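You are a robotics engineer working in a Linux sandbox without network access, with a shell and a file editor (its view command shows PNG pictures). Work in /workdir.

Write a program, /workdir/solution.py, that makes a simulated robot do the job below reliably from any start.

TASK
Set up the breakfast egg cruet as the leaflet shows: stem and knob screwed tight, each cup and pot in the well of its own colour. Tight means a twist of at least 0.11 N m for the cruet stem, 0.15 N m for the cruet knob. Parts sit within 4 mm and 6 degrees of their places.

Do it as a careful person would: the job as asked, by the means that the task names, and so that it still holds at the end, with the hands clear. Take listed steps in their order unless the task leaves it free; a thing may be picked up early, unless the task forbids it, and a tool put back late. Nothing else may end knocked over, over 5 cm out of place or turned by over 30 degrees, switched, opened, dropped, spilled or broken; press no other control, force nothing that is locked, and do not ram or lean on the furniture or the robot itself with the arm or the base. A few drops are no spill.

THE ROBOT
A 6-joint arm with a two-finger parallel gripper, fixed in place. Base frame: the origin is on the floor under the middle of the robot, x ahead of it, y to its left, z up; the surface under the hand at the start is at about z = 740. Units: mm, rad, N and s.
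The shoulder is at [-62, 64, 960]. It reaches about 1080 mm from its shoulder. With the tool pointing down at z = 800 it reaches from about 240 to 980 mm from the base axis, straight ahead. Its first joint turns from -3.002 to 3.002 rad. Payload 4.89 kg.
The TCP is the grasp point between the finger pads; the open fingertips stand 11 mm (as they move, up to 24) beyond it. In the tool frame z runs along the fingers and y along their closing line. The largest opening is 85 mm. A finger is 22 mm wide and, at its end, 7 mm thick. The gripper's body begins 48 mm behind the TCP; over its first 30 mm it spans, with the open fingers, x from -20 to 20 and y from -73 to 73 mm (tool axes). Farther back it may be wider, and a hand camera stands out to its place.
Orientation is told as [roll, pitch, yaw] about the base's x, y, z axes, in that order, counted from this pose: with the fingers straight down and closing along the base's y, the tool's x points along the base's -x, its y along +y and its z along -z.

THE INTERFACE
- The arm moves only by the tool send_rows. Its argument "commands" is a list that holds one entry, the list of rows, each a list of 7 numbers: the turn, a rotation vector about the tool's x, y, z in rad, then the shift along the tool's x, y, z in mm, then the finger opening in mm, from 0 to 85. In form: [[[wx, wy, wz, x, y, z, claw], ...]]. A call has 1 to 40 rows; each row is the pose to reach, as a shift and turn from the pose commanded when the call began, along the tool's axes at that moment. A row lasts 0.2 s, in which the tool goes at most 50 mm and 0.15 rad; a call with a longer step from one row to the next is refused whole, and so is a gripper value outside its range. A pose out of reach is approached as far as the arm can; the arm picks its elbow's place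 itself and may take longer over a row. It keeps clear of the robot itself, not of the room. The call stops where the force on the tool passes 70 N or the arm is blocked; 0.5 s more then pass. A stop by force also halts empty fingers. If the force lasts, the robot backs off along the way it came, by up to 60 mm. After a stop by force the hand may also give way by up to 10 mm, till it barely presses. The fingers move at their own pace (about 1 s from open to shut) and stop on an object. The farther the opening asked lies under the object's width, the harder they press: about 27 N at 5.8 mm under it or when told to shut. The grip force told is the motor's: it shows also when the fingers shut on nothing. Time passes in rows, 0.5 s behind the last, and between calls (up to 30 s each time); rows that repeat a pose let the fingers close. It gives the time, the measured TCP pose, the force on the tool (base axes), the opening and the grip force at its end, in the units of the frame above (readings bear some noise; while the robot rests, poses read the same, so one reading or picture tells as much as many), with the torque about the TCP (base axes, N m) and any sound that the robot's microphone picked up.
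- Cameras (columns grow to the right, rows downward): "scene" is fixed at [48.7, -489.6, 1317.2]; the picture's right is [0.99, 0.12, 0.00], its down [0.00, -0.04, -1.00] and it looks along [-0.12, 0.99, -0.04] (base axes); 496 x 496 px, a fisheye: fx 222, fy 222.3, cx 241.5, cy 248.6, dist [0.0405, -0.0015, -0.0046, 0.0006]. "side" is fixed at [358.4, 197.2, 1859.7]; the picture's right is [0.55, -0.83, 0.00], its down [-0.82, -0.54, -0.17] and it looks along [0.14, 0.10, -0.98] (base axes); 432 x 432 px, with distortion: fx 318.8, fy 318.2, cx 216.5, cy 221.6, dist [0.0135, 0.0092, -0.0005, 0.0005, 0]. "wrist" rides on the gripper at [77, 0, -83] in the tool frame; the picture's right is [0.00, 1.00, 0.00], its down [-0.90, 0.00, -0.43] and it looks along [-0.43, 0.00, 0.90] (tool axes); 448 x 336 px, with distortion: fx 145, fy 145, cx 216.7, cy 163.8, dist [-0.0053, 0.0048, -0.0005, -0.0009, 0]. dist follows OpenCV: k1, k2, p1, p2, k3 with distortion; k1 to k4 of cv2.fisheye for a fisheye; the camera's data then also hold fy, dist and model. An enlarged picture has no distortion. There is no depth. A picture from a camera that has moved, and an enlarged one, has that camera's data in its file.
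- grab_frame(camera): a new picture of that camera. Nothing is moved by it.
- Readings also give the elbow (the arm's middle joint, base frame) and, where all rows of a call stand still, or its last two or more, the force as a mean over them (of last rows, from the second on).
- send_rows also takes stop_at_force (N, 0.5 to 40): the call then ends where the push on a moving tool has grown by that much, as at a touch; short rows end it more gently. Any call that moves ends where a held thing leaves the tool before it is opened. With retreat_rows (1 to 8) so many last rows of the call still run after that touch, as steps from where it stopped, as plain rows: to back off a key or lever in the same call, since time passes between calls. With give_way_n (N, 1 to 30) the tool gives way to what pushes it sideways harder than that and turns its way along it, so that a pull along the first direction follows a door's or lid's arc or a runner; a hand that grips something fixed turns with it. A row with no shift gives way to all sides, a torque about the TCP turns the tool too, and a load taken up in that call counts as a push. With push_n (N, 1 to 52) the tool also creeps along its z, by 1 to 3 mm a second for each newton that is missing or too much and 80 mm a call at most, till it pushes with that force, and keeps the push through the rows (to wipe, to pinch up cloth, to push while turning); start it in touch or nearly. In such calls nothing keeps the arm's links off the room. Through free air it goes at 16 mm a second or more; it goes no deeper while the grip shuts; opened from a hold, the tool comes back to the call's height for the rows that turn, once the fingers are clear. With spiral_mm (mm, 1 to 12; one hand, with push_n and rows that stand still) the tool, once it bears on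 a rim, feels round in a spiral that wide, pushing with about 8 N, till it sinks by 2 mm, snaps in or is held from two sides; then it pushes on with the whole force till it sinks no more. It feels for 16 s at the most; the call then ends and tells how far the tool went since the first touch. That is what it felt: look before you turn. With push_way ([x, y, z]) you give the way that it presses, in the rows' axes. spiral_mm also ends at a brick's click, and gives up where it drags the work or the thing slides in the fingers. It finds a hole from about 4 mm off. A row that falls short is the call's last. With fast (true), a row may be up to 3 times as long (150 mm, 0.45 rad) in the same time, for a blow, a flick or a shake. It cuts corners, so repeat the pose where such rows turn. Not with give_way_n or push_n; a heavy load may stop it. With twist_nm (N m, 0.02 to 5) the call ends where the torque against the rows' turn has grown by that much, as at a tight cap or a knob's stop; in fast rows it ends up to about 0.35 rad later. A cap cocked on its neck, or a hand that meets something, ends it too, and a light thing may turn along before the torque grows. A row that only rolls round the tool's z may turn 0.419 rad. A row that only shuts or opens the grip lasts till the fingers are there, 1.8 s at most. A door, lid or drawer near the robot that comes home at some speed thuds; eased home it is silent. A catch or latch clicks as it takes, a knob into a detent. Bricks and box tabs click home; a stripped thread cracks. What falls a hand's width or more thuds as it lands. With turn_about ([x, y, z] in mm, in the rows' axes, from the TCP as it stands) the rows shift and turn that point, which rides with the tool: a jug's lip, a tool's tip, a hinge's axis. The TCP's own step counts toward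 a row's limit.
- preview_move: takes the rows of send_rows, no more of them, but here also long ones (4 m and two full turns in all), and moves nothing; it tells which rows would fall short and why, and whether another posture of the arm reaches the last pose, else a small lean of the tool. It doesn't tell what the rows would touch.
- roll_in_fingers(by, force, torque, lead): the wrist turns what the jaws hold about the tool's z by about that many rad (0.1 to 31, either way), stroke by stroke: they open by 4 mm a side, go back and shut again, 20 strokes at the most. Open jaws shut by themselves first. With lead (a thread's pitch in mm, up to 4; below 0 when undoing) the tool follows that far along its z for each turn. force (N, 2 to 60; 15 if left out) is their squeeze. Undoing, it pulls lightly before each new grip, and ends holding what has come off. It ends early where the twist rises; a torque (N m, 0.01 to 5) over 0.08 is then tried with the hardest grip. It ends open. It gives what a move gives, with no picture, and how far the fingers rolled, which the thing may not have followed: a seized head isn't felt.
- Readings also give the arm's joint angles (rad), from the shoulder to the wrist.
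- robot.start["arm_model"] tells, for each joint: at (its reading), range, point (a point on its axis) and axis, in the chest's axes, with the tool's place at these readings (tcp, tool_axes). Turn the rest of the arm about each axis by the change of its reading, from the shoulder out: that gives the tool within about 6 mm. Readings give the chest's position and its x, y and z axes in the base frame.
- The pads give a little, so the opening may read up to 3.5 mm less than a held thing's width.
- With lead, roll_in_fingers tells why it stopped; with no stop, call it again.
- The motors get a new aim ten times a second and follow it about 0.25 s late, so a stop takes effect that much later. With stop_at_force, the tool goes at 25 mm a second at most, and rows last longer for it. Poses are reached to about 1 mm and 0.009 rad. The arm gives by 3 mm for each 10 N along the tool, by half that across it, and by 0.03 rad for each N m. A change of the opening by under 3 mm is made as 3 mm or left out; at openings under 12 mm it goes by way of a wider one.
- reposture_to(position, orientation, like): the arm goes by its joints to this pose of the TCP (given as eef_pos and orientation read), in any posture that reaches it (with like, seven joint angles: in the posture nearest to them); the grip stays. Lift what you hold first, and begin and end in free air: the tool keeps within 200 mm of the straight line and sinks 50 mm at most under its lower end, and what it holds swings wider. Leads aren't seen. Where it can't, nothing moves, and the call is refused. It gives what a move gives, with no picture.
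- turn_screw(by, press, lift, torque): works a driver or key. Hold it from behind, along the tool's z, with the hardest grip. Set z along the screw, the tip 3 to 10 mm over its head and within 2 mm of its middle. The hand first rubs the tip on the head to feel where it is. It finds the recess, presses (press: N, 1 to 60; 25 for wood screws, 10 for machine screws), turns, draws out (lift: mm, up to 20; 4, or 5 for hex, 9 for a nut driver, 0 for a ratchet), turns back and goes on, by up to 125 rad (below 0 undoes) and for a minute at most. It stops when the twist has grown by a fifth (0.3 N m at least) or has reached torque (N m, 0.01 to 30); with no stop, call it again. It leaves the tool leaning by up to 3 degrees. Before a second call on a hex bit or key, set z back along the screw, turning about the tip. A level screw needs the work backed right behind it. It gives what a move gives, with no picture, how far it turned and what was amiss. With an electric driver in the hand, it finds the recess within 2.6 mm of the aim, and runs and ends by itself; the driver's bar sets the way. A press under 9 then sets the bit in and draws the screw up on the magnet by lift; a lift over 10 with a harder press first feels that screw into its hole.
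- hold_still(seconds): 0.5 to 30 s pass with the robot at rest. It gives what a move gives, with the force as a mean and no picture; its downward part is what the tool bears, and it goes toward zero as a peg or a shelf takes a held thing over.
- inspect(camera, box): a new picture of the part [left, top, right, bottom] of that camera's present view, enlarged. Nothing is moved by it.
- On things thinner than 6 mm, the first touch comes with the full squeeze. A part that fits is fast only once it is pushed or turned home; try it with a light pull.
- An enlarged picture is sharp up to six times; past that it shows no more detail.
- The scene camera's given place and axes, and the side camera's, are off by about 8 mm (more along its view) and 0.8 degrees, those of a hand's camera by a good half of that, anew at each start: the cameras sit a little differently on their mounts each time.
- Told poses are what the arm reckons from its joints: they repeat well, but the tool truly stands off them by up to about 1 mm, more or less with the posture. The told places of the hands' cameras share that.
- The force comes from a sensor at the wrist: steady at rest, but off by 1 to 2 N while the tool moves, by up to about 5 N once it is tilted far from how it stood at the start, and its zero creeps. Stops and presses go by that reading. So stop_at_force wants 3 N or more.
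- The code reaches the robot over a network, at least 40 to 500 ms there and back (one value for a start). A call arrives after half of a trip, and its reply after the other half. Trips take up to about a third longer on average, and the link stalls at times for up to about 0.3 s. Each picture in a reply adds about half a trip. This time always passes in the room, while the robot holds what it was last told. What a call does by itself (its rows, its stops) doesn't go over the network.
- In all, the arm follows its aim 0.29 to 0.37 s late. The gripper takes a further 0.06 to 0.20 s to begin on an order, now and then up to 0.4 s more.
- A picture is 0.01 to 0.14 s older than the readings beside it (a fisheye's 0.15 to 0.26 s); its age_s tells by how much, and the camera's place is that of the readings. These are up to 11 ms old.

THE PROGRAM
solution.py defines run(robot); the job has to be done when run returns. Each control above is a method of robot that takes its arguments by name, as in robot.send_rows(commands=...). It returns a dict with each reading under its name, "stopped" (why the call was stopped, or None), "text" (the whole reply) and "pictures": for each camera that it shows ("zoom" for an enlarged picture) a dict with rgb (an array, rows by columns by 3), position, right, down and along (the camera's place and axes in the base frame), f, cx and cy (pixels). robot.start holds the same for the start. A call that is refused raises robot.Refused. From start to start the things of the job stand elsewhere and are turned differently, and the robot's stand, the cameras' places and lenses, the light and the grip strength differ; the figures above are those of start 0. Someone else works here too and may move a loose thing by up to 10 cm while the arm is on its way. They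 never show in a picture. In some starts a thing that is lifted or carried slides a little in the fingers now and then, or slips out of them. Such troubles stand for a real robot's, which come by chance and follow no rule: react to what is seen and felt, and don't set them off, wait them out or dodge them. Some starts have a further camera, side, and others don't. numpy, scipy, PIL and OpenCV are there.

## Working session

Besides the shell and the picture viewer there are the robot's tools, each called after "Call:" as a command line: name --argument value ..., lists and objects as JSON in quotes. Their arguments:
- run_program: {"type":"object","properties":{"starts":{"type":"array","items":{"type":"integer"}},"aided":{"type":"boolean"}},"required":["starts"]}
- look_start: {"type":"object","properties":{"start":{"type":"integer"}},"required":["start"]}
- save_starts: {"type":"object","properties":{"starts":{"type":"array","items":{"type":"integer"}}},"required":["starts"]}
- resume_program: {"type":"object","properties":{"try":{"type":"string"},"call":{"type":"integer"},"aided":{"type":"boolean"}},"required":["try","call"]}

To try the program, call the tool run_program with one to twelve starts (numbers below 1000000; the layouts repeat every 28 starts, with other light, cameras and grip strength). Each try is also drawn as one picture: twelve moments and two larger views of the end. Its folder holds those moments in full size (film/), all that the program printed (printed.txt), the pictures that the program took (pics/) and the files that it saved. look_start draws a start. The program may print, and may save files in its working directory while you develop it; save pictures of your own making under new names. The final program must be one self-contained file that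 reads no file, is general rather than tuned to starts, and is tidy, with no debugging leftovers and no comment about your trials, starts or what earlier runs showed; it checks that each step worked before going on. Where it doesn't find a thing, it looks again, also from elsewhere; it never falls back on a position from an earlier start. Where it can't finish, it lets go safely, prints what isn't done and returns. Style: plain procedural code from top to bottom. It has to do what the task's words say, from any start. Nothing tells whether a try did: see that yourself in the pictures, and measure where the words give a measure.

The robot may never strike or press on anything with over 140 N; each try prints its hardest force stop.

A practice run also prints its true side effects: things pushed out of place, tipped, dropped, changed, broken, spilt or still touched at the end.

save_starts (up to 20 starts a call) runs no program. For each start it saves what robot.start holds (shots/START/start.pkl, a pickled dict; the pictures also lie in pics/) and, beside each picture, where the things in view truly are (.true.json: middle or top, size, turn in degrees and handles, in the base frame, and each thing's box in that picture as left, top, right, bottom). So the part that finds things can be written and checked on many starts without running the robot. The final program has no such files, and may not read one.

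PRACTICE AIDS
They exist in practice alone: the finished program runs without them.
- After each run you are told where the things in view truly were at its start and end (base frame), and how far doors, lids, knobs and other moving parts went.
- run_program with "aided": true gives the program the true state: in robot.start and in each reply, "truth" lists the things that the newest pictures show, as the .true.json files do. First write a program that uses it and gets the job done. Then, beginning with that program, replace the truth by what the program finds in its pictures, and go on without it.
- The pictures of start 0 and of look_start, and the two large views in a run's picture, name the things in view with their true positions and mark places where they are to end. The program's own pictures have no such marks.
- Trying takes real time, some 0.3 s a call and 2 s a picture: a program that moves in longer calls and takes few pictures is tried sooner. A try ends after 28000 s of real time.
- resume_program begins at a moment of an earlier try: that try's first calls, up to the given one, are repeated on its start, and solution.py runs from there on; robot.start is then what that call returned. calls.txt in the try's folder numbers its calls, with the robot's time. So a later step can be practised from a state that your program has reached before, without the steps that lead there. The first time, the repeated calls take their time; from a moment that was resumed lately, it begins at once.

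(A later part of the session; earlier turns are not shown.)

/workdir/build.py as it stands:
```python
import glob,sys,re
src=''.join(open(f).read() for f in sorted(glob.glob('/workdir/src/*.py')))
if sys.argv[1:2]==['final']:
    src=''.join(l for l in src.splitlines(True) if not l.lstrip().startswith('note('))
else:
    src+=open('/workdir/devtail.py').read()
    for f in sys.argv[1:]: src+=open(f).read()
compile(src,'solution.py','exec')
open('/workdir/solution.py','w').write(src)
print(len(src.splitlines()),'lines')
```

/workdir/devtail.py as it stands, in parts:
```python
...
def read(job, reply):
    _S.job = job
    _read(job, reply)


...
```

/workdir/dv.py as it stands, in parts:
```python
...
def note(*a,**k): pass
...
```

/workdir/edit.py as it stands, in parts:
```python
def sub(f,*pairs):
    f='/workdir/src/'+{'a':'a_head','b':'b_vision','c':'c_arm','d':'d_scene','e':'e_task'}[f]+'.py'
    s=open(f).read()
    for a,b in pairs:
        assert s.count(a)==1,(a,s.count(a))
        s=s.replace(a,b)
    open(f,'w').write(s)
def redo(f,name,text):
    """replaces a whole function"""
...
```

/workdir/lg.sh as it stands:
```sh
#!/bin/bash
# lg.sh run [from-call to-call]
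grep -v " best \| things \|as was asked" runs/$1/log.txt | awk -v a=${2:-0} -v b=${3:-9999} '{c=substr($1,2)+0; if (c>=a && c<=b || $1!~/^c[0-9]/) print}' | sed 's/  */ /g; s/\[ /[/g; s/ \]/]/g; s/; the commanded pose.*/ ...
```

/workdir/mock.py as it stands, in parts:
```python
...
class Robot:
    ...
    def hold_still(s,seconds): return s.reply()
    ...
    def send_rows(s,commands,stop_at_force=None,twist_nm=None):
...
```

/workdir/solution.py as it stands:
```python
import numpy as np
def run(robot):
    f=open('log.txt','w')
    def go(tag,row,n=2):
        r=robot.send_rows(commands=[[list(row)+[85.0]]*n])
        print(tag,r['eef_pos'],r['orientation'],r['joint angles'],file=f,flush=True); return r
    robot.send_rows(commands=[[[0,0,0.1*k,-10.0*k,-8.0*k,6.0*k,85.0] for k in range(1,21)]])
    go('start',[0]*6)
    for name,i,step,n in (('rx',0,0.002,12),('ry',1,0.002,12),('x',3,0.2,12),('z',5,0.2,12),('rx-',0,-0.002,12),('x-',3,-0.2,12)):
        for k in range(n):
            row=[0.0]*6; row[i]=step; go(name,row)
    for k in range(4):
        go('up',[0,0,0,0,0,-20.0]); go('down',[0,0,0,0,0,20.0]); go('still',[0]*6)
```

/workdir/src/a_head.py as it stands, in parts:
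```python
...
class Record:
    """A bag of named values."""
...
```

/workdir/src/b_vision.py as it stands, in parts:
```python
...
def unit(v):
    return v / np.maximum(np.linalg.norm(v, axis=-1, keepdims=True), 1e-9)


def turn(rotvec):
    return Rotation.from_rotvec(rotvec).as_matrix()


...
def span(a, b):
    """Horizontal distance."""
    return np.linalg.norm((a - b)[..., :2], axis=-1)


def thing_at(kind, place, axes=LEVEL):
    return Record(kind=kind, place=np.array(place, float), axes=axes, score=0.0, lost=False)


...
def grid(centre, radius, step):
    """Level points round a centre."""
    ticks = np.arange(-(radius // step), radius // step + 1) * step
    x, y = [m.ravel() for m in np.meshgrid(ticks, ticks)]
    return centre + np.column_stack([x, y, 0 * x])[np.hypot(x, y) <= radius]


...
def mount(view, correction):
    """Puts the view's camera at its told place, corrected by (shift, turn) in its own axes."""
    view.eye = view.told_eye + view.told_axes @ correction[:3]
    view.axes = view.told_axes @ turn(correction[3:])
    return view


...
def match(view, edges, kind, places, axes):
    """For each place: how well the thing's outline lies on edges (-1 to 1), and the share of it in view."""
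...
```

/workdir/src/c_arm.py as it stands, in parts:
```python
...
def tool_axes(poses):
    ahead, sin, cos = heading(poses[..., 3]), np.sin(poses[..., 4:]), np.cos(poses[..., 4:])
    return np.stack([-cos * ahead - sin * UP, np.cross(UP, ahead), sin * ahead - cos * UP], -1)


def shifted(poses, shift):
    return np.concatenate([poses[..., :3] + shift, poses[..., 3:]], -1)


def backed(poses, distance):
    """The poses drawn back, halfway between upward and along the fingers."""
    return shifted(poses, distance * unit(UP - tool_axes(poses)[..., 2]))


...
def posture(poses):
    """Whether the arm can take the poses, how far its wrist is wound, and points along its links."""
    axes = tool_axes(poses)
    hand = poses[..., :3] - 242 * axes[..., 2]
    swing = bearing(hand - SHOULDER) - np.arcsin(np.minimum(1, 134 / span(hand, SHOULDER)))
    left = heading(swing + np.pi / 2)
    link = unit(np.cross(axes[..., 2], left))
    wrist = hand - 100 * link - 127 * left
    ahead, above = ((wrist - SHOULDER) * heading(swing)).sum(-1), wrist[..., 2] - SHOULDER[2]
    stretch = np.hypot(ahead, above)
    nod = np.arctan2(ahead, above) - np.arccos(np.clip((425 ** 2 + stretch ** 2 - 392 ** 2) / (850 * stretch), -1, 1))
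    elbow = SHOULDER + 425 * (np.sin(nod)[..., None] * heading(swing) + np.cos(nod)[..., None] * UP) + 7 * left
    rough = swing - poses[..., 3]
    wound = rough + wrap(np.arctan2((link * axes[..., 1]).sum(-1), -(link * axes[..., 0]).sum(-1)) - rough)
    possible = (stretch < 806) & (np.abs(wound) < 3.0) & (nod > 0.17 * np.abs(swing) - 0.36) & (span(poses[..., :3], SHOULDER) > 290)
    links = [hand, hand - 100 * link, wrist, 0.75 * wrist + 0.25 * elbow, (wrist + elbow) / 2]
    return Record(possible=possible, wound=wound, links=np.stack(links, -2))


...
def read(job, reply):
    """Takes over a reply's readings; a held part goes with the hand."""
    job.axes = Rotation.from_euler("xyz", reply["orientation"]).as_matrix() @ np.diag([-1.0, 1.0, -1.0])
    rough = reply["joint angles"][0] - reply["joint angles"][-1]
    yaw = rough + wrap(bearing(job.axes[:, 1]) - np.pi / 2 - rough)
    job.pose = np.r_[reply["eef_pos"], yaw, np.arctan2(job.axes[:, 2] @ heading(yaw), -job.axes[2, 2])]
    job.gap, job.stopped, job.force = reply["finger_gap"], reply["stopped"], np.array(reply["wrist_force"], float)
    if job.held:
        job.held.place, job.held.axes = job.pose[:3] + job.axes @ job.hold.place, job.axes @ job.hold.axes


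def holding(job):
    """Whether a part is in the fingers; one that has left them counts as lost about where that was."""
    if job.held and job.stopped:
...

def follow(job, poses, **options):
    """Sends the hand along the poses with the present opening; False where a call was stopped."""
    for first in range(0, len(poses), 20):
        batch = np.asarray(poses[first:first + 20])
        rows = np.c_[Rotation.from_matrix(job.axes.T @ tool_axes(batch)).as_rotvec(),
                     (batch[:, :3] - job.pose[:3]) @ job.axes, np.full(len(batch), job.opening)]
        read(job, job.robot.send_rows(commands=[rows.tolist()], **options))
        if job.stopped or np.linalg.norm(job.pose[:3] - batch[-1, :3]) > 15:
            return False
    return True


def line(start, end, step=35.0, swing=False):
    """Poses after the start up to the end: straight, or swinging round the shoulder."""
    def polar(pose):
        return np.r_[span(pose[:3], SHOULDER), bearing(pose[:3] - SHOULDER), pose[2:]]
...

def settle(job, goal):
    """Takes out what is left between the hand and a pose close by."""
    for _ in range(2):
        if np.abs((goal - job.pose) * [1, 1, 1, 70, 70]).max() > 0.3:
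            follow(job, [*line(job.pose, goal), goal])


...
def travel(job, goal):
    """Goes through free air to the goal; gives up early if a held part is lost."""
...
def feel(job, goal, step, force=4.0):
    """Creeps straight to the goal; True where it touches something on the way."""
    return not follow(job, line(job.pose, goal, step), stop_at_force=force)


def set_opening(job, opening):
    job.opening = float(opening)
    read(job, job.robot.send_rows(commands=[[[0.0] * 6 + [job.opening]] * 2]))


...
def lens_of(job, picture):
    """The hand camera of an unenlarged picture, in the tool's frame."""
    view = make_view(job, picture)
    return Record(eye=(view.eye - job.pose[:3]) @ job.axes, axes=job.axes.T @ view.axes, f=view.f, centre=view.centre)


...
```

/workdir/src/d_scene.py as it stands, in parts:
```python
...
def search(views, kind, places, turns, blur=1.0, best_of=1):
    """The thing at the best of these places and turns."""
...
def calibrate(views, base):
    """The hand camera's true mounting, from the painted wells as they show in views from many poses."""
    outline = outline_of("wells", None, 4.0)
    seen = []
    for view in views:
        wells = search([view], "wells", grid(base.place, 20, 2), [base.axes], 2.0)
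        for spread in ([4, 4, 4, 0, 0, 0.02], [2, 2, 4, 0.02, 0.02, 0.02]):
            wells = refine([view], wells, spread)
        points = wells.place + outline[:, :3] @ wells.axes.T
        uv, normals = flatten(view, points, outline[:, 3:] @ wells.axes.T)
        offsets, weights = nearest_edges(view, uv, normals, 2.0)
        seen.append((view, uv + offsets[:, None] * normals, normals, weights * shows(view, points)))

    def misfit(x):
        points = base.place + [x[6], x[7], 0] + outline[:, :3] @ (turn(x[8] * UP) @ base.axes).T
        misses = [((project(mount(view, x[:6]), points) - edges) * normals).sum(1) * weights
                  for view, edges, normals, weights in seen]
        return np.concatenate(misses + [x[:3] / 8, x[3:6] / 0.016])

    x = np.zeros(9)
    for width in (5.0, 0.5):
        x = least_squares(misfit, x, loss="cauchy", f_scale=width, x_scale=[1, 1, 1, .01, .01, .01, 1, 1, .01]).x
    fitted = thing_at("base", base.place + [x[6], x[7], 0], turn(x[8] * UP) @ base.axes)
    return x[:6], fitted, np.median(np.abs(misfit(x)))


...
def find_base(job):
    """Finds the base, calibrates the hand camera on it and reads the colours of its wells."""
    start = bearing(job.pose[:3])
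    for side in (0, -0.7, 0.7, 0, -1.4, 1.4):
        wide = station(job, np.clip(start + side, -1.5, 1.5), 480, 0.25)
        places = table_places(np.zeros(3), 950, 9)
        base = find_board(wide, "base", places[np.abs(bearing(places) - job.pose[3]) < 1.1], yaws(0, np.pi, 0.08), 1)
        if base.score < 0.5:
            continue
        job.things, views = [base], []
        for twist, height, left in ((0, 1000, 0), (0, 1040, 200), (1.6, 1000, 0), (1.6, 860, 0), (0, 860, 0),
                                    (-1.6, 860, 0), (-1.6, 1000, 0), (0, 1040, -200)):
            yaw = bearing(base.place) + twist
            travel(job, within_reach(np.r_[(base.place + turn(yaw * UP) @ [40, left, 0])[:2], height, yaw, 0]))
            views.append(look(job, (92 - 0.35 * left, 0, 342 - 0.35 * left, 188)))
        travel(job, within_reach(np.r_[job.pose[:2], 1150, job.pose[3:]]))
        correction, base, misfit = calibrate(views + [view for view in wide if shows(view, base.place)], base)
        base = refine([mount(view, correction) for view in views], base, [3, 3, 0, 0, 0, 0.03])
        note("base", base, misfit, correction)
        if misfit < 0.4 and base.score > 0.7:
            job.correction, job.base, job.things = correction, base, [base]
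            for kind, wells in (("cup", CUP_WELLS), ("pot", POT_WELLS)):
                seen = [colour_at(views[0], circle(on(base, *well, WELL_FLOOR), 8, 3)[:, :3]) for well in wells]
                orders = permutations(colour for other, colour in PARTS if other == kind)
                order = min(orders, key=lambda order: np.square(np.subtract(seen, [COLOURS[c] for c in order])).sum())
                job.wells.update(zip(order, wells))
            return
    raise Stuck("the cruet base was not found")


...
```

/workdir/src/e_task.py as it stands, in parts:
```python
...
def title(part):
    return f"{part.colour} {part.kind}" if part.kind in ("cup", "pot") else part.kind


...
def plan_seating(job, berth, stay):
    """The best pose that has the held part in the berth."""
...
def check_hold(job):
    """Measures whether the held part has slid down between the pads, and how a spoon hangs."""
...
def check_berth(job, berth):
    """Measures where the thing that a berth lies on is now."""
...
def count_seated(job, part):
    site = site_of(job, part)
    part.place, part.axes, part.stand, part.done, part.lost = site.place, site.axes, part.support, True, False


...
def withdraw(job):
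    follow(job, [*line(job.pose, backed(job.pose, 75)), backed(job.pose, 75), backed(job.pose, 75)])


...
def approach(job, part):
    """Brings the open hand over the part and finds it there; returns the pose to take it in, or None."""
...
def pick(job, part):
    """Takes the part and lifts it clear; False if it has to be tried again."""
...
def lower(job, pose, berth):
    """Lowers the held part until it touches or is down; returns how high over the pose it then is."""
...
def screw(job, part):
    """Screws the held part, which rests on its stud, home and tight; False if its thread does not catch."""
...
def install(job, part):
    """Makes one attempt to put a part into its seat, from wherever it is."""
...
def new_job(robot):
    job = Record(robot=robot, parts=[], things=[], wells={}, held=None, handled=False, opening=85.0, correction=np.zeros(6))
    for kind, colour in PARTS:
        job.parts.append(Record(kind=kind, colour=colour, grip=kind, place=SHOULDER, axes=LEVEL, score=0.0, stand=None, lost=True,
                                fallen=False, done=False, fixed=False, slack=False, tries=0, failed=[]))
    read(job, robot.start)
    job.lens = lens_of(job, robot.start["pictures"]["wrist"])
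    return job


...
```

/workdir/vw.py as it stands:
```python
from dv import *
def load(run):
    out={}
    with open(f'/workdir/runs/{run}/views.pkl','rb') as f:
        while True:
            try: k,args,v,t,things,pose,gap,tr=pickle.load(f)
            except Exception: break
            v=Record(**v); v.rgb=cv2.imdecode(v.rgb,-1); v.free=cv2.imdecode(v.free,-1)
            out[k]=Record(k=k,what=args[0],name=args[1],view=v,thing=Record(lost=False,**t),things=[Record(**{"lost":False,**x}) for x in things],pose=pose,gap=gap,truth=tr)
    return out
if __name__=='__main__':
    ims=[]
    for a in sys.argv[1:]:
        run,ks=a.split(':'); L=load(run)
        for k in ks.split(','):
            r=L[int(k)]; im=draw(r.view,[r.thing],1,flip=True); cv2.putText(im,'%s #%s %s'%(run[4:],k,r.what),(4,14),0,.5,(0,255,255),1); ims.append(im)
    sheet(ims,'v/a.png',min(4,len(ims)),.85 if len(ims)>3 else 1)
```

```bash
cd /workdir && for s in 60 63 65 68 69 71 72 76 77 79 80; do grep -h "out of reach\|blocked" runs/020_start$s/full.txt | sed 's/{.*time_s/t/; s/wrist_force.*joint angles/ja/; s/elbow.*chest axes[^|]*//; s/out of reach, approached as far as the arm can//' | awk -v s=$s '{c=$1; if (c-l>12) print s, $0; l=c}' | cut -c1-330; done
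```

```text
60 1253 send_rows t: 3477.3 | eef_pos: [342.5, 214.6, 914.5] | orientation: [0.0, -0.629, 0.122] | ja: [0.365, -0.258, 0.0, 2.775, 3.131, 1.712, 0.197] | 
60 1320 send_rows t: 3550.8 | eef_pos: [352.7, 218.9, 914.4] | orientation: [0.0, -0.649, 0.166] | ja: [0.342, -0.211, 0.0, 2.775, 3.204, 1.677, 0.14] | 
69 181 send_rows t: 500.4 | eef_pos: [414.9, -289.2, 791.8] | orientation: [0.0, -0.878, -0.968] | ja: [-0.99, 0.86, 0.0, 2.634, 4.372, 1.555, -0.012] | 
69 924 send_rows t: 2495.8 | eef_pos: [-12.3, -477.0, 1010.3] | orientation: [0.002, -0.005, -0.426] | ja: [-2.005, -0.012, 0.0, 1.929, 1.915, 1.566, -1.58] | 
69 1099 send_rows t: 2953.2 | eef_pos: [-12.5, -476.2, 1010.0] | orientation: [0.003, -0.002, -0.422] | ja: [-2.005, -0.014, 0.0, 1.929, 1.913, 1.569, -1.581] | 
79 482 send_rows t: 1179.8 | eef_pos: [344.7, 241.1, 867.0] | orientation: [0.005, -0.9, 1.431] | ja: [-0.328, -0.155, 0.0, 2.768, 2.374, 0.695, -1.874] | 
```

```bash
cd /workdir && grep -h "!!" runs/020_start60/log.txt runs/020_start69/log.txt | grep "out of" | cut -c1-220 | awk '{c=substr($1,2); if (c-l>12 || c<l) print; l=c}'; ./lg.sh 020_start69 113 262 | grep -v "close[23]" | cut -c1-150;  grep " best " runs/020_start69/log.txt | awk '{c=substr($1,2)+0; if(c>=140&&c<=260) print}' | sed 's/  */ /g'
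```

```text
c1253 t3477 !! send_rows out of reach, approached as far as the arm can: row 15 (row 15: the arm would meet the robot's body; short by 4.0 mm and 0.157 rad) 
c1320 t3551 !! send_rows out of reach, approached as far as the arm can: row 18 (row 18: the arm would meet the robot's body; short by 13.0 mm and 0.122 rad) 
c924 t2496 !! send_rows out of reach, approached as far as the arm can: row 8 (row 8: the arm would meet the robot's body; short by 18.0 mm and 0.035 rad) 
c1099 t2953 !! send_rows out of reach, approached as far as the arm can: row 8 (row 8: the arm would meet the robot's body; short by 18.0 mm and 0.035 rad) 
c113 t340 INJECTED travel knob [435.01 -49.36 908.95] 0.00 
c114 t341 LOST knob 0.00 [435 -48.9 941 2.38 0.01] 
c122 t358 close knob <knob [407.6 -93.2 757.5] yaw -144.2 s 0.44> 91.74 #12 
c129 t380 wide knob [435.15 -49.32 740] (0.62, array([400., -77., 747])) (0.53, array([452., 54., 761])) (0.47, array([447., 60., 748])) #15 
c136 t406 close knob <knob [387 -88.7 752.2] yaw 132.2 s 0.80> 88.48 #16 
c139 t418 confirm knob <knob [386.9 -88.7 752.3] yaw 132.1 s 0.76> [-0.06 0.04 0.15] [0.22 0.03 -0.1] #19 
c146 t429 closed knob 25.50 [0.76 -0.34 0 0 0] [0 -0.4 0.6] False 
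c150 t437 hold knob 25.50 0.27 [0 -0.3 0] 0.81 [0 -0.4 -0.9] SLID #20 
c154 t446 lowered knob 0.79 [0.26 0.73 0.79 0 0] [0.3 -0.1 0.7] 25.50 
c166 t470 close knob <knob [405.2 -272.5 752.4] yaw 34.0 s 0.86> 90.51 #21 
c169 t479 confirm knob <knob [405.4 -272.2 752.5] yaw 34.4 s 0.67> [0.19 0.32 0.15] [0.15 0.02 -0.09] #24 
c176 t490 closed knob 25.20 [0.05 -0.2 0.75 0 0] [1.6 -0.1 0.3] False 
c180 t498 hold knob 25.20 0.71 [0 -0.2 0] 0.65 [0 -0.2 0.1] #25 
c181 t500 !! send_rows out of reach, approached as far as the arm can: row 5 (row 5: the arm would meet the robot's body; short by 5.0 mm and 0.0 rad)
c182 t501 !! send_rows out of reach, approached as far as the arm can: row 1 (row 1: the arm would meet the robot's body; short by 12.0 mm and 0.0 rad
c183 t502 !! send_rows out of reach, approached as far as the arm can: row 1 (row 1: the arm would meet the robot's body; short by 11.0 mm and 0.0 rad
c184 t504 !! send_rows out of reach, approached as far as the arm can: row 3 (row 3: the arm would meet the robot's body; short by 3.0 mm and 0.0 rad)
c184 t504 lowered knob 26.43 [-0.3 0.11 26.43 0 0] [-1.8 1 0.6] 25.20 
c195 t526 close knob <knob [468.7 -348.6 758.8] yaw 48.7 s 0.36> 89.08 #26 
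c203 t549 wide knob [423.43 -301.93 740] (0.89, array([489., -367., 752])) (0.57, array([486., -364., 754])) (0.57, array([490., -366., 749])) #29 
c211 t575 close knob <knob [499.7 -377 751.8] yaw -134.2 s 0.91> 88.50 #30 
c214 t584 confirm knob <knob [499.9 -376.7 752.2] yaw -134.2 s 0.80> [0.22 0.3 0.33] [0.21 0.04 -0.12] #33 
c221 t596 closed knob 25.50 [0.72 -0.25 0.67 0 0] [-1.5 1.3 0.8] False 
c225 t604 hold knob 25.50 0.75 [0 -0.1 0] 0.72 [0 -0.1 -0.3] #34 
c228 t611 lowered knob 0.77 [-0.14 -0.17 0.77 0 0] [2.2 -0.5 0.5] 25.50 
c240 t635 close knob <knob [423.8 -318.2 740.2] yaw -69.5 s 0.86> 0.66 #35 
c242 t643 confirm knob <knob [424 -318.1 740.1] yaw -69.5 s 0.81> [0.31 0.07 0.12] [0.26 0.02 -0.09] #38 
c248 t654 closed knob 26.00 [0.15 0.22 0.25 0 0] [-0.1 0 -0.3] False 
c249 t654 taken knob <knob [424.2 -318.3 740.1] yaw -69.5 s 0.72> [-0.28 -0.24 0] #39 
c254 t666 hold knob 26.00 0.41 [0 0.6 0] 0.63 [0 0.8 0.6] SLID #40 
c255 t666 board <base [499 -46.8 740] yaw 116.8 s 0.85> [0.23 0.23 0] #41 | [1 -0.2 0] tilt 0 yaw -63.0
c259 t675 lowered knob 5.65 [0.22 0.04 5.65 0 0] [-0.1 0.1 0.5] 26.00 
c147 t431 best 7.97 [ 408.74 -287.03 771.91 -0.96 -0.03] 
c150 t437 best 7.06 [ 408.74 -287.03 771.01 -0.97 -0.03] 
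c166 t470 best 9.68 [ 419.31 -293.42 766.71 -0.98 -0.7 ] 
c169 t479 best 9.83 [ 419.65 -293. 766.85 -0.97 -0.7 ] 
c177 t492 best -16.24 [ 415.05 -289.41 765.27 -0.97 0.88] 
c180 t498 best -16.24 [ 415.2 -289.31 765.27 -0.97 0.88] 
c211 t575 best 13.37 [ 481.77 -359.54 766.8 -0.77 0.7 ] 
c214 t584 best 13.70 [ 481.98 -359.25 767.13 -0.77 0.7 ] 
c222 t598 best -7.69 [ 431.5 -329.85 764.73 -1.03 -0.84] 
c225 t604 best -7.69 [ 431.54 -329.83 764.73 -1.03 -0.84] 
c240 t635 best 8.99 [ 423.65 -318.19 771.93 -0.95 0. ] 
c242 t643 best 8.99 [ 423.95 -318.12 772.05 -0.95 0. ] 
c250 t656 best 14.37 [498.91 -47.47 900.18 2.58 0. ] 
c255 t666 best 14.36 [499.58 -46.54 900.75 2.58 0. ] 
```

```bash
cd /workdir && cat > t21.py <<'E'
from vw import *
import re,ast,collections
for run in sys.argv[1:]:
    L=load(run); F={int(l.split(' ',1)[0]):l for l in open(f'runs/{run}/full.txt')}
    C={int(m[2]):int(m[1]) for m in (re.match(r'c(\d+) .*#(\d+)',l) for l in open(f'runs/{run}/log.txt')) if m}
    D=collections.defaultdict(list)
    for k,r in L.items():
        if r.what not in('hold','taken','confirm','seated'): continue
        c=C[k]
        while 'eef_pos' not in F[c]: c-=1
        pos=np.array(ast.literal_eval(re.search(r'eef_pos: (\[.*?\])',F[c])[1])); ori=ast.literal_eval(re.search(r'orientation: (\[.*?\])',F[c])[1])
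        A=Rotation.from_euler('xyz',ori).as_matrix()@np.diag([-1.,1,-1])
        D[r.what].append(np.r_[(r.view.told_eye-pos)@A,1000*Rotation.from_matrix(A.T@r.view.told_axes@turn([0,0,-np.pi/2])).as_rotvec()])
    for w,v in D.items(): print(run,w,len(v),np.mean(v,0),np.std(v,0))
E
python3 t21.py 020_start60 020_start65 020_start76 | cut -c1-150
```

```text
020_start60 confirm 14 [  76.76   -0.31  -83.11    0.49 -444.73    0.83] [0.21 0.16 0.17 0.6  0.79 0.61]
020_start60 taken 14 [  76.68   -0.37  -83.01    0.44 -444.67    0.85] [0.22 0.17 0.14 0.52 0.5  0.73]
020_start60 hold 27 [  76.91    0.05  -83.03    0.27 -444.76    1.28] [0.3  0.33 0.15 0.81 0.69 0.45]
020_start60 seated 12 [  76.78   -0.09  -83.01    0.9  -444.85    1.05] [0.28 0.32 0.15 0.62 0.44 0.56]
020_start65 confirm 17 [  76.88   -0.33  -83.06    0.39 -445.57    0.88] [0.18 0.26 0.17 0.74 0.77 0.57]
020_start65 taken 16 [  76.91   -0.41  -83.08    0.52 -445.72    0.37] [0.2  0.2  0.15 0.92 0.6  0.59]
020_start65 hold 21 [  76.93   -0.05  -83.1     0.34 -444.8     0.74] [0.22 0.42 0.2  0.88 1.   0.62]
020_start65 seated 14 [  76.87   -0.23  -82.96    0.4  -445.2     0.52] [0.26 0.3  0.13 1.   0.71 0.53]
020_start76 confirm 25 [  76.79   -0.12  -82.98    0.57 -445.8     0.75] [0.19 0.19 0.13 0.77 0.55 0.68]
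020_start76 taken 17 [  76.65   -0.01  -83.      0.49 -445.86    0.66] [0.2  0.13 0.15 0.61 0.62 0.47]
020_start76 hold 29 [  76.85   -0.07  -83.02    0.22 -444.96    0.63] [0.15 0.18 0.17 0.87 1.   0.66]
020_start76 seated 15 [  76.8    -0.02  -83.03    0.74 -444.91    0.76] [0.23 0.16 0.15 0.86 1.04 0.44]
```

```bash
cd /workdir && cp -r src src_020 && cat edit.py && PYTHONPATH=/workdir python3 - <<'E'
from edit import *
sub('d',('''        wells = search([view], "wells", grid(base.place, 20, 2), [base.axes], 2.0)
''','''        sight = unit(view.eye - base.place)
        places = np.vstack([grid(base.place + depth * sight, 26, 2) for depth in range(-30, 31, 5)])
        wells = search([view], "wells", places, [base.axes], 2.0)
'''),
('''            job.correction, job.base, job.things = correction, base, [base]
''','''            job.correction, job.base, job.things = correction, base, [base]
            mount(job.lens, correction)
'''))
sub('c',('''    return Record(eye=(view.eye - job.pose[:3]) @ job.axes, axes=job.axes.T @ view.axes, f=view.f, centre=view.centre)
''','''    return mount(Record(told_eye=(view.eye - job.pose[:3]) @ job.axes, told_axes=job.axes.T @ view.axes, f=view.f,
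                        centre=view.centre), job.correction)
'''),
('''    possible = (stretch < 806) & (np.abs(wound) < 3.0) & (nod > 0.17 * np.abs(swing) - 0.36) & (span(poses[..., :3], SHOULDER) > 290)
''','''    possible = (stretch > 220) & (stretch < 806) & (np.abs(wound) < 3.0)
    possible &= (nod > 0.18 * np.abs(swing) - 0.34) & (span(poses[..., :3], SHOULDER) > 290)
'''))
sub('c',('''    job.gap, job.stopped, job.force = reply["finger_gap"], reply["stopped"], np.array(reply["wrist_force"], float)
''','''    job.gap, job.stopped, job.force = reply["finger_gap"], reply["stopped"], np.array(reply["wrist_force"], float)
    job.squeeze = reply["gripper_force"]
    # Rows count from the commanded pose, the aim. The arm follows that in coarse steps, so small misses correct it slowly.
    shift, twist = job.pose[:3] - job.aim.place, Rotation.from_matrix(job.axes @ job.aim.axes.T).as_rotvec()
    share = 1.0 if np.linalg.norm(shift) > 1.3 or np.linalg.norm(twist) > 0.012 else 0.08
    job.aim = thing_at("aim", job.aim.place + share * shift, turn(share * twist) @ job.aim.axes)
'''))
redo('c','follow','''def follow(job, poses, **options):
    """Sends the hand along the poses with the present opening; False where a call was stopped."""
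    for first in range(0, len(poses), 20):
        batch = np.asarray(poses[first:first + 20])
        shifts = batch[:, :3] - job.aim.place
        rows = np.c_[Rotation.from_matrix(job.aim.axes.T @ tool_axes(batch)).as_rotvec(), shifts @ job.aim.axes,
                     np.full(len(batch), job.opening)]
        reply = job.robot.send_rows(commands=[rows.tolist()], **options)
        short = unit(shifts[-1]) @ (batch[-1, :3] - reply["eef_pos"]) if reply["stopped"] else 0.0
        job.aim = thing_at("aim", batch[-1, :3] - short * unit(shifts[-1]), tool_axes(batch[-1]))
        read(job, reply)
        if job.stopped or np.linalg.norm(job.pose[:3] - batch[-1, :3]) > 15:
            return False
    return True
''')
redo('c','settle','''def settle(job, goal):
    """Takes out what is left between the hand and a pose close by."""
    for _ in range(2):
        if np.abs((goal - job.pose) * [1, 1, 1, 110, 110]).max() > 0.65:
            follow(job, [*line(job.pose, goal), goal])
''')
sub('e',('''    job = Record(robot=robot, parts=[], things=[], wells={}, held=None, handled=False, opening=85.0, correction=np.zeros(6))
''','''    job = Record(robot=robot, parts=[], things=[], wells={}, held=None, handled=False, opening=85.0,
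                 aim=thing_at("aim", SHOULDER), correction=np.zeros(6))
'''))
E
cat > dev_exp.py <<'E'


def _spiral(job, tag, pose):
    r = job.robot.send_rows(commands=[[[0.0] * 7] * 2], push_n=4, spiral_mm=4)
    read(job, r)
    note("SPIRAL", tag, job.pose - pose, job.force, job.stopped, r["text"].split("chest axes")[-1][55:])


def _probe(job, part, offsets):
    assert pick(job, part)
    pose = plan_seating(job, part, False)
    for off in offsets:
        travel(job, shifted(pose, (part.entry + HOVER) * UP))
        check_hold(job)
        check_berth(job, part)
        pose = plan_seating(job, part, True)
        aim = shifted(pose, np.r_[off, 0])
        h = lower(job, aim, part)
        note("lowered", title(part), off, h, job.pose - pose, job.force, job.aim.place - job.pose[:3])
        _spiral(job, title(part), pose)
        if off is not offsets[-1]:
            follow(job, line(job.pose, shifted(job.pose, 30 * UP), 10.0))
    follow(job, [shifted(job.pose, 1.2 * UP)] * 2)
    note("unloaded", job.force, job.pose - pose)
    note("screwed", screw(job, part))
    count_seated(job, part)


def assemble(job):
    egg = job.parts[9]
    grip = approach(job, egg)
    follow(job, line(job.pose, backed(grip, 45)))
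    feel(job, grip, 5.0)
    for opening in (43, 42, 41, 40, 39, 38, 37, 41, 40):
        set_opening(job, opening)
        a = (job.gap, job.squeeze)
        read(job, job.robot.hold_still(seconds=1.0))
        note("SQUEEZE", opening, a, job.gap, job.squeeze)
        set_opening(job, 55)
    withdraw(job)
    offsets = [(0, 0), (1, 0), (-1, 0), (0, 1), (0, -1), (1.5, 1.0), (-2.0, 1.5), (0.5, -3.0)]
    _probe(job, job.parts[0], offsets)
    install(job, job.parts[1])
    _probe(job, job.parts[2], offsets)
E
python3 build.py dev_exp.py
```

```text
def sub(f,*pairs):
    f='/workdir/src/'+{'a':'a_head','b':'b_vision','c':'c_arm','d':'d_scene','e':'e_task'}[f]+'.py'
    s=open(f).read()
    for a,b in pairs:
        assert s.count(a)==1,(a,s.count(a))
        s=s.replace(a,b)
    open(f,'w').write(s)
def redo(f,name,text):
    """replaces a whole function"""
    import re
    f='/workdir/src/'+{'a':'a_head','b':'b_vision','c':'c_arm','d':'d_scene','e':'e_task'}[f]+'.py'
    s=open(f).read()
    m=re.search(r'^def '+name+r'\(.*?(?=^\S|\Z)',s,re.S|re.M); assert m,name
    tail=m.group(0)[len(m.group(0).rstrip('\n')):]
    s=s[:m.start()]+(text.strip('\n')+tail if text else '')+s[m.end():]
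    open(f,'w').write(s)
1679 lines
```

Call:
run_program --starts '[69,75,60,72]' --aided true

```text
start 69: the program ran to its end; ended at 181 s after 89 calls; force stops 0; side effects: ec stem is still touched; picture: runs/022_start69/film.png
truly, at the start (base frame, mm): cruet base middle [499.0, -47.0, 755.0], turned -63.0 degrees; spoon ring middle [730.0, -169.0, 750.0], turned -150.0 degrees; red egg cup middle [623.0, 280.0, 763.0], turned 162.0 degrees; boiled egg middle [663.0, -531.0, 768.0], turned 134.0 degrees; egg spoon middle [784.0, 246.0, 812.0], turned -93.0 degrees; yellow egg cup middle [376.0, 226.0, 763.0], turned 124.0 degrees; boiled egg middle [394.0, -457.0, 768.0], turned 80.0 degrees; egg spoon middle [781.0, 192.0, 812.0], turned -93.0 degrees; green egg cup middle [821.0, 401.0, 763.0], turned 69.0 degrees; boiled egg middle [736.0, -36.0, 768.0], turned -161.0 degrees; egg spoon middle [778.0, 138.0, 812.0], turned -93.0 degrees; blue egg cup middle [683.0, 145.0, 763.0], turned 0.0 degrees; boiled egg middle [795.0, -409.0, 768.0], turned 72.0 degrees; egg spoon middle [775.0, 85.0, 812.0], turned -93.0 degrees; salt pot middle [695.0, 309.0, 770.0], turned -172.0 degrees; pepper pot middle [524.0, 194.0, 770.0], turned 86.0 degrees
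truly, at the end (base frame, mm): cruet base middle [499.0, -47.0, 755.0], turned -63.0 degrees; spoon ring middle [730.0, -169.0, 750.0], turned -150.0 degrees; red egg cup middle [623.0, 280.0, 763.0], turned 162.0 degrees; boiled egg middle [663.0, -531.0, 768.0], turned 134.0 degrees; egg spoon middle [784.0, 246.0, 812.0], turned -93.0 degrees; yellow egg cup middle [376.0, 226.0, 763.0], turned 124.0 degrees; boiled egg middle [394.0, -457.0, 768.0], turned 80.0 degrees; egg spoon middle [781.0, 192.0, 812.0], turned -93.0 degrees; green egg cup middle [821.0, 401.0, 763.0], turned 69.0 degrees; boiled egg middle [736.0, -36.0, 768.0], turned -161.0 degrees; egg spoon middle [778.0, 138.0, 812.0], turned -93.0 degrees; blue egg cup middle [683.0, 145.0, 763.0], turned 0.0 degrees; boiled egg middle [795.0, -409.0, 768.0], turned 72.0 degrees; salt pot middle [695.0, 309.0, 770.0], turned -172.0 degrees; pepper pot middle [524.0, 194.0, 770.0], turned 86.0 degrees; cruet stem middle [499.0, -47.0, 823.0], turned 125.0 degrees
s)
    ~~~~~~^^^^^^^^^^^^^^^^^^^^^^^^^^^^
  File "solution.py", line 1649, in _probe
    check_hold(job)
    ~~~~~~~~~~^^^^^
  File "solution.py", line 1144, in check_hold
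    if part.grip == "spoon" and job.pose[4] < -0.04:
       ^^^^^^^^^
AttributeError: 'NoneType' object has no attribute 'grip'

start 75: the program ran to its end; ended at 117 s after 46 calls; force stops 0; side effects: none; picture: runs/022_start75/film.png
truly, at the start (base frame, mm): cruet base middle [627.0, 282.0, 755.0], turned -154.0 degrees; spoon ring middle [901.0, 245.0, 750.0], turned -26.0 degrees; red egg cup middle [392.0, 404.0, 763.0], turned 7.0 degrees; boiled egg middle [843.0, -170.0, 768.0], turned 60.0 degrees; egg spoon middle [498.0, 641.0, 812.0], turned -45.0 degrees; yellow egg cup middle [473.0, 755.0, 763.0], turned -162.0 degrees; boiled egg middle [688.0, 42.0, 768.0], turned -79.0 degrees; egg spoon middle [536.0, 603.0, 812.0], turned -45.0 degrees; green egg cup middle [256.0, 393.0, 763.0], turned 52.0 degrees; boiled egg middle [787.0, -34.0, 768.0], turned 17.0 degrees; egg spoon middle [574.0, 564.0, 812.0], turned -45.0 degrees; blue egg cup middle [253.0, 502.0, 763.0], turned 127.0 degrees; boiled egg middle [1013.0, 62.0, 768.0], turned -172.0 degrees; egg spoon middle [612.0, 526.0, 812.0], turned -45.0 degrees; salt pot middle [471.0, 442.0, 770.0], turned 9.0 degrees; pepper pot middle [595.0, 657.0, 770.0], turned 97.0 degrees
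truly, at the end (base frame, mm): cruet base middle [627.0, 282.0, 755.0], turned -154.0 degrees; spoon ring middle [901.0, 245.0, 750.0], turned -26.0 degrees; red egg cup middle [392.0, 404.0, 763.0], turned 7.0 degrees; boiled egg middle [843.0, -170.0, 768.0], turned 60.0 degrees; egg spoon middle [498.0, 641.0, 812.0], turned -45.0 degrees; yellow egg cup middle [473.0, 755.0, 763.0], turned -162.0 degrees; boiled egg middle [626.0, 89.0, 768.0], turned -174.0 degrees; egg spoon middle [536.0, 603.0, 812.0], turned -45.0 degrees; green egg cup middle [256.0, 393.0, 763.0], turned 52.0 degrees; boiled egg middle [787.0, -34.0, 768.0], turned 17.0 degrees; egg spoon middle [574.0, 564.0, 812.0], turned -45.0 degrees; blue egg cup middle [253.0, 502.0, 763.0], turned 127.0 degrees; boiled egg middle [1013.0, 62.0, 768.0], turned -172.0 degrees; egg spoon middle [612.0, 526.0, 812.0], turned -45.0 degrees; salt pot middle [471.0, 442.0, 770.0], turned 9.0 degrees; pepper pot middle [595.0, 657.0, 770.0], turned 97.0 degrees
]))
                                               ~~~~~~~~~^^^^^^^
  File "solution.py", line 393, in tool_axes
    ahead, sin, cos = heading(poses[..., 3]), np.sin(poses[..., 4:]), np.cos(poses[..., 4:])
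                              ~~~~~^^^^^^^^
TypeError: 'NoneType' object is not subscriptable

start 60: the program ran to its end; ended at 247 s after 125 calls; force stops 0; side effects: ec stem is still touched; picture: runs/022_start60/film.png
truly, at the start (base frame, mm): cruet base middle [504.0, 276.0, 755.0], turned -143.0 degrees; spoon ring middle [881.0, 246.0, 750.0], turned 56.0 degrees; red egg cup middle [321.0, 454.0, 763.0], turned -93.0 degrees; boiled egg middle [844.0, 153.0, 768.0], turned 132.0 degrees; egg spoon middle [336.0, 735.0, 812.0], turned -56.0 degrees; yellow egg cup middle [201.0, 523.0, 763.0], turned 57.0 degrees; boiled egg middle [520.0, 86.0, 768.0], turned 149.0 degrees; egg spoon middle [366.0, 690.0, 812.0], turned -56.0 degrees; green egg cup middle [427.0, 434.0, 763.0], turned -37.0 degrees; boiled egg middle [867.0, 27.0, 768.0], turned 33.0 degrees; egg spoon middle [397.0, 646.0, 812.0], turned -56.0 degrees; blue egg cup middle [112.0, 550.0, 763.0], turned 139.0 degrees; boiled egg middle [939.0, 147.0, 768.0], turned 139.0 degrees; egg spoon middle [427.0, 601.0, 812.0], turned -56.0 degrees; salt pot middle [549.0, 784.0, 770.0], turned 30.0 degrees; pepper pot middle [135.0, 412.0, 770.0], turned -142.0 degrees
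truly, at the end (base frame, mm): cruet base middle [510.0, 248.0, 1005.0], turned -47.0 degrees; spoon ring middle [881.0, 246.0, 750.0], turned 56.0 degrees; red egg cup middle [321.0, 454.0, 763.0], turned -93.0 degrees; boiled egg middle [844.0, 153.0, 768.0], turned 132.0 degrees; egg spoon middle [336.0, 735.0, 812.0], turned -56.0 degrees; yellow egg cup middle [201.0, 523.0, 763.0], turned 57.0 degrees; boiled egg middle [520.0, 86.0, 768.0], turned 149.0 degrees; egg spoon middle [366.0, 690.0, 812.0], turned -56.0 degrees; green egg cup middle [427.0, 434.0, 763.0], turned -37.0 degrees; boiled egg middle [867.0, 27.0, 768.0], turned 33.0 degrees; egg spoon middle [397.0, 646.0, 812.0], turned -56.0 degrees; blue egg cup middle [112.0, 550.0, 763.0], turned 139.0 degrees; boiled egg middle [939.0, 147.0, 768.0], turned 139.0 degrees; egg spoon middle [427.0, 601.0, 812.0], turned -56.0 degrees; salt pot middle [549.0, 784.0, 770.0], turned 30.0 degrees; pepper pot middle [135.0, 412.0, 770.0], turned -142.0 degrees
Stopped: the base was not found.
Not done: stem, ring, knob, red cup, yellow cup, green cup, blue cup, white pot, black pot, egg, egg, egg, egg, spoon, spoon, spoon, spoon.

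start 72: the program ran to its end; ended at 291 s after 141 calls; force stops 0; side effects: ec stem is still touched; picture: runs/022_start72/film.png
truly, at the start (base frame, mm): cruet base middle [550.0, 319.0, 755.0], turned -143.0 degrees; spoon ring middle [943.0, 266.0, 750.0], turned 172.0 degrees; red egg cup middle [465.0, 505.0, 763.0], turned 15.0 degrees; boiled egg middle [724.0, -19.0, 768.0], turned 76.0 degrees; egg spoon middle [417.0, 682.0, 812.0], turned -37.0 degrees; yellow egg cup middle [333.0, 524.0, 763.0], turned -155.0 degrees; boiled egg middle [809.0, 295.0, 768.0], turned 50.0 degrees; egg spoon middle [460.0, 649.0, 812.0], turned -37.0 degrees; green egg cup middle [278.0, 719.0, 763.0], turned -8.0 degrees; boiled egg middle [798.0, 12.0, 768.0], turned 107.0 degrees; egg spoon middle [503.0, 616.0, 812.0], turned -37.0 degrees; blue egg cup middle [226.0, 562.0, 763.0], turned 71.0 degrees; boiled egg middle [964.0, 112.0, 768.0], turned 67.0 degrees; egg spoon middle [546.0, 583.0, 812.0], turned -37.0 degrees; salt pot middle [584.0, 812.0, 770.0], turned 176.0 degrees; pepper pot middle [320.0, 644.0, 770.0], turned -99.0 degrees
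truly, at the end (base frame, mm): cruet base middle [553.0, 288.0, 1005.0], turned -45.0 degrees; spoon ring middle [943.0, 266.0, 750.0], turned 172.0 degrees; red egg cup middle [465.0, 505.0, 763.0], turned 15.0 degrees; boiled egg middle [724.0, -19.0, 768.0], turned 76.0 degrees; egg spoon middle [417.0, 682.0, 812.0], turned -37.0 degrees; yellow egg cup middle [333.0, 524.0, 763.0], turned -155.0 degrees; boiled egg middle [809.0, 295.0, 768.0], turned 50.0 degrees; egg spoon middle [460.0, 649.0, 812.0], turned -37.0 degrees; green egg cup middle [278.0, 719.0, 763.0], turned -8.0 degrees; boiled egg middle [798.0, 12.0, 768.0], turned 107.0 degrees; egg spoon middle [503.0, 616.0, 812.0], turned -37.0 degrees; blue egg cup middle [226.0, 562.0, 763.0], turned 71.0 degrees; boiled egg middle [964.0, 112.0, 768.0], turned 67.0 degrees; egg spoon middle [546.0, 583.0, 812.0], turned -37.0 degrees; salt pot middle [584.0, 812.0, 770.0], turned 176.0 degrees; pepper pot middle [320.0, 644.0, 770.0], turned -99.0 degrees
Stopped: the base was not found.
Not done: stem, ring, knob, red cup, yellow cup, green cup, blue cup, white pot, black pot, egg, egg, egg, egg, spoon, spoon, spoon, spoon.
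```

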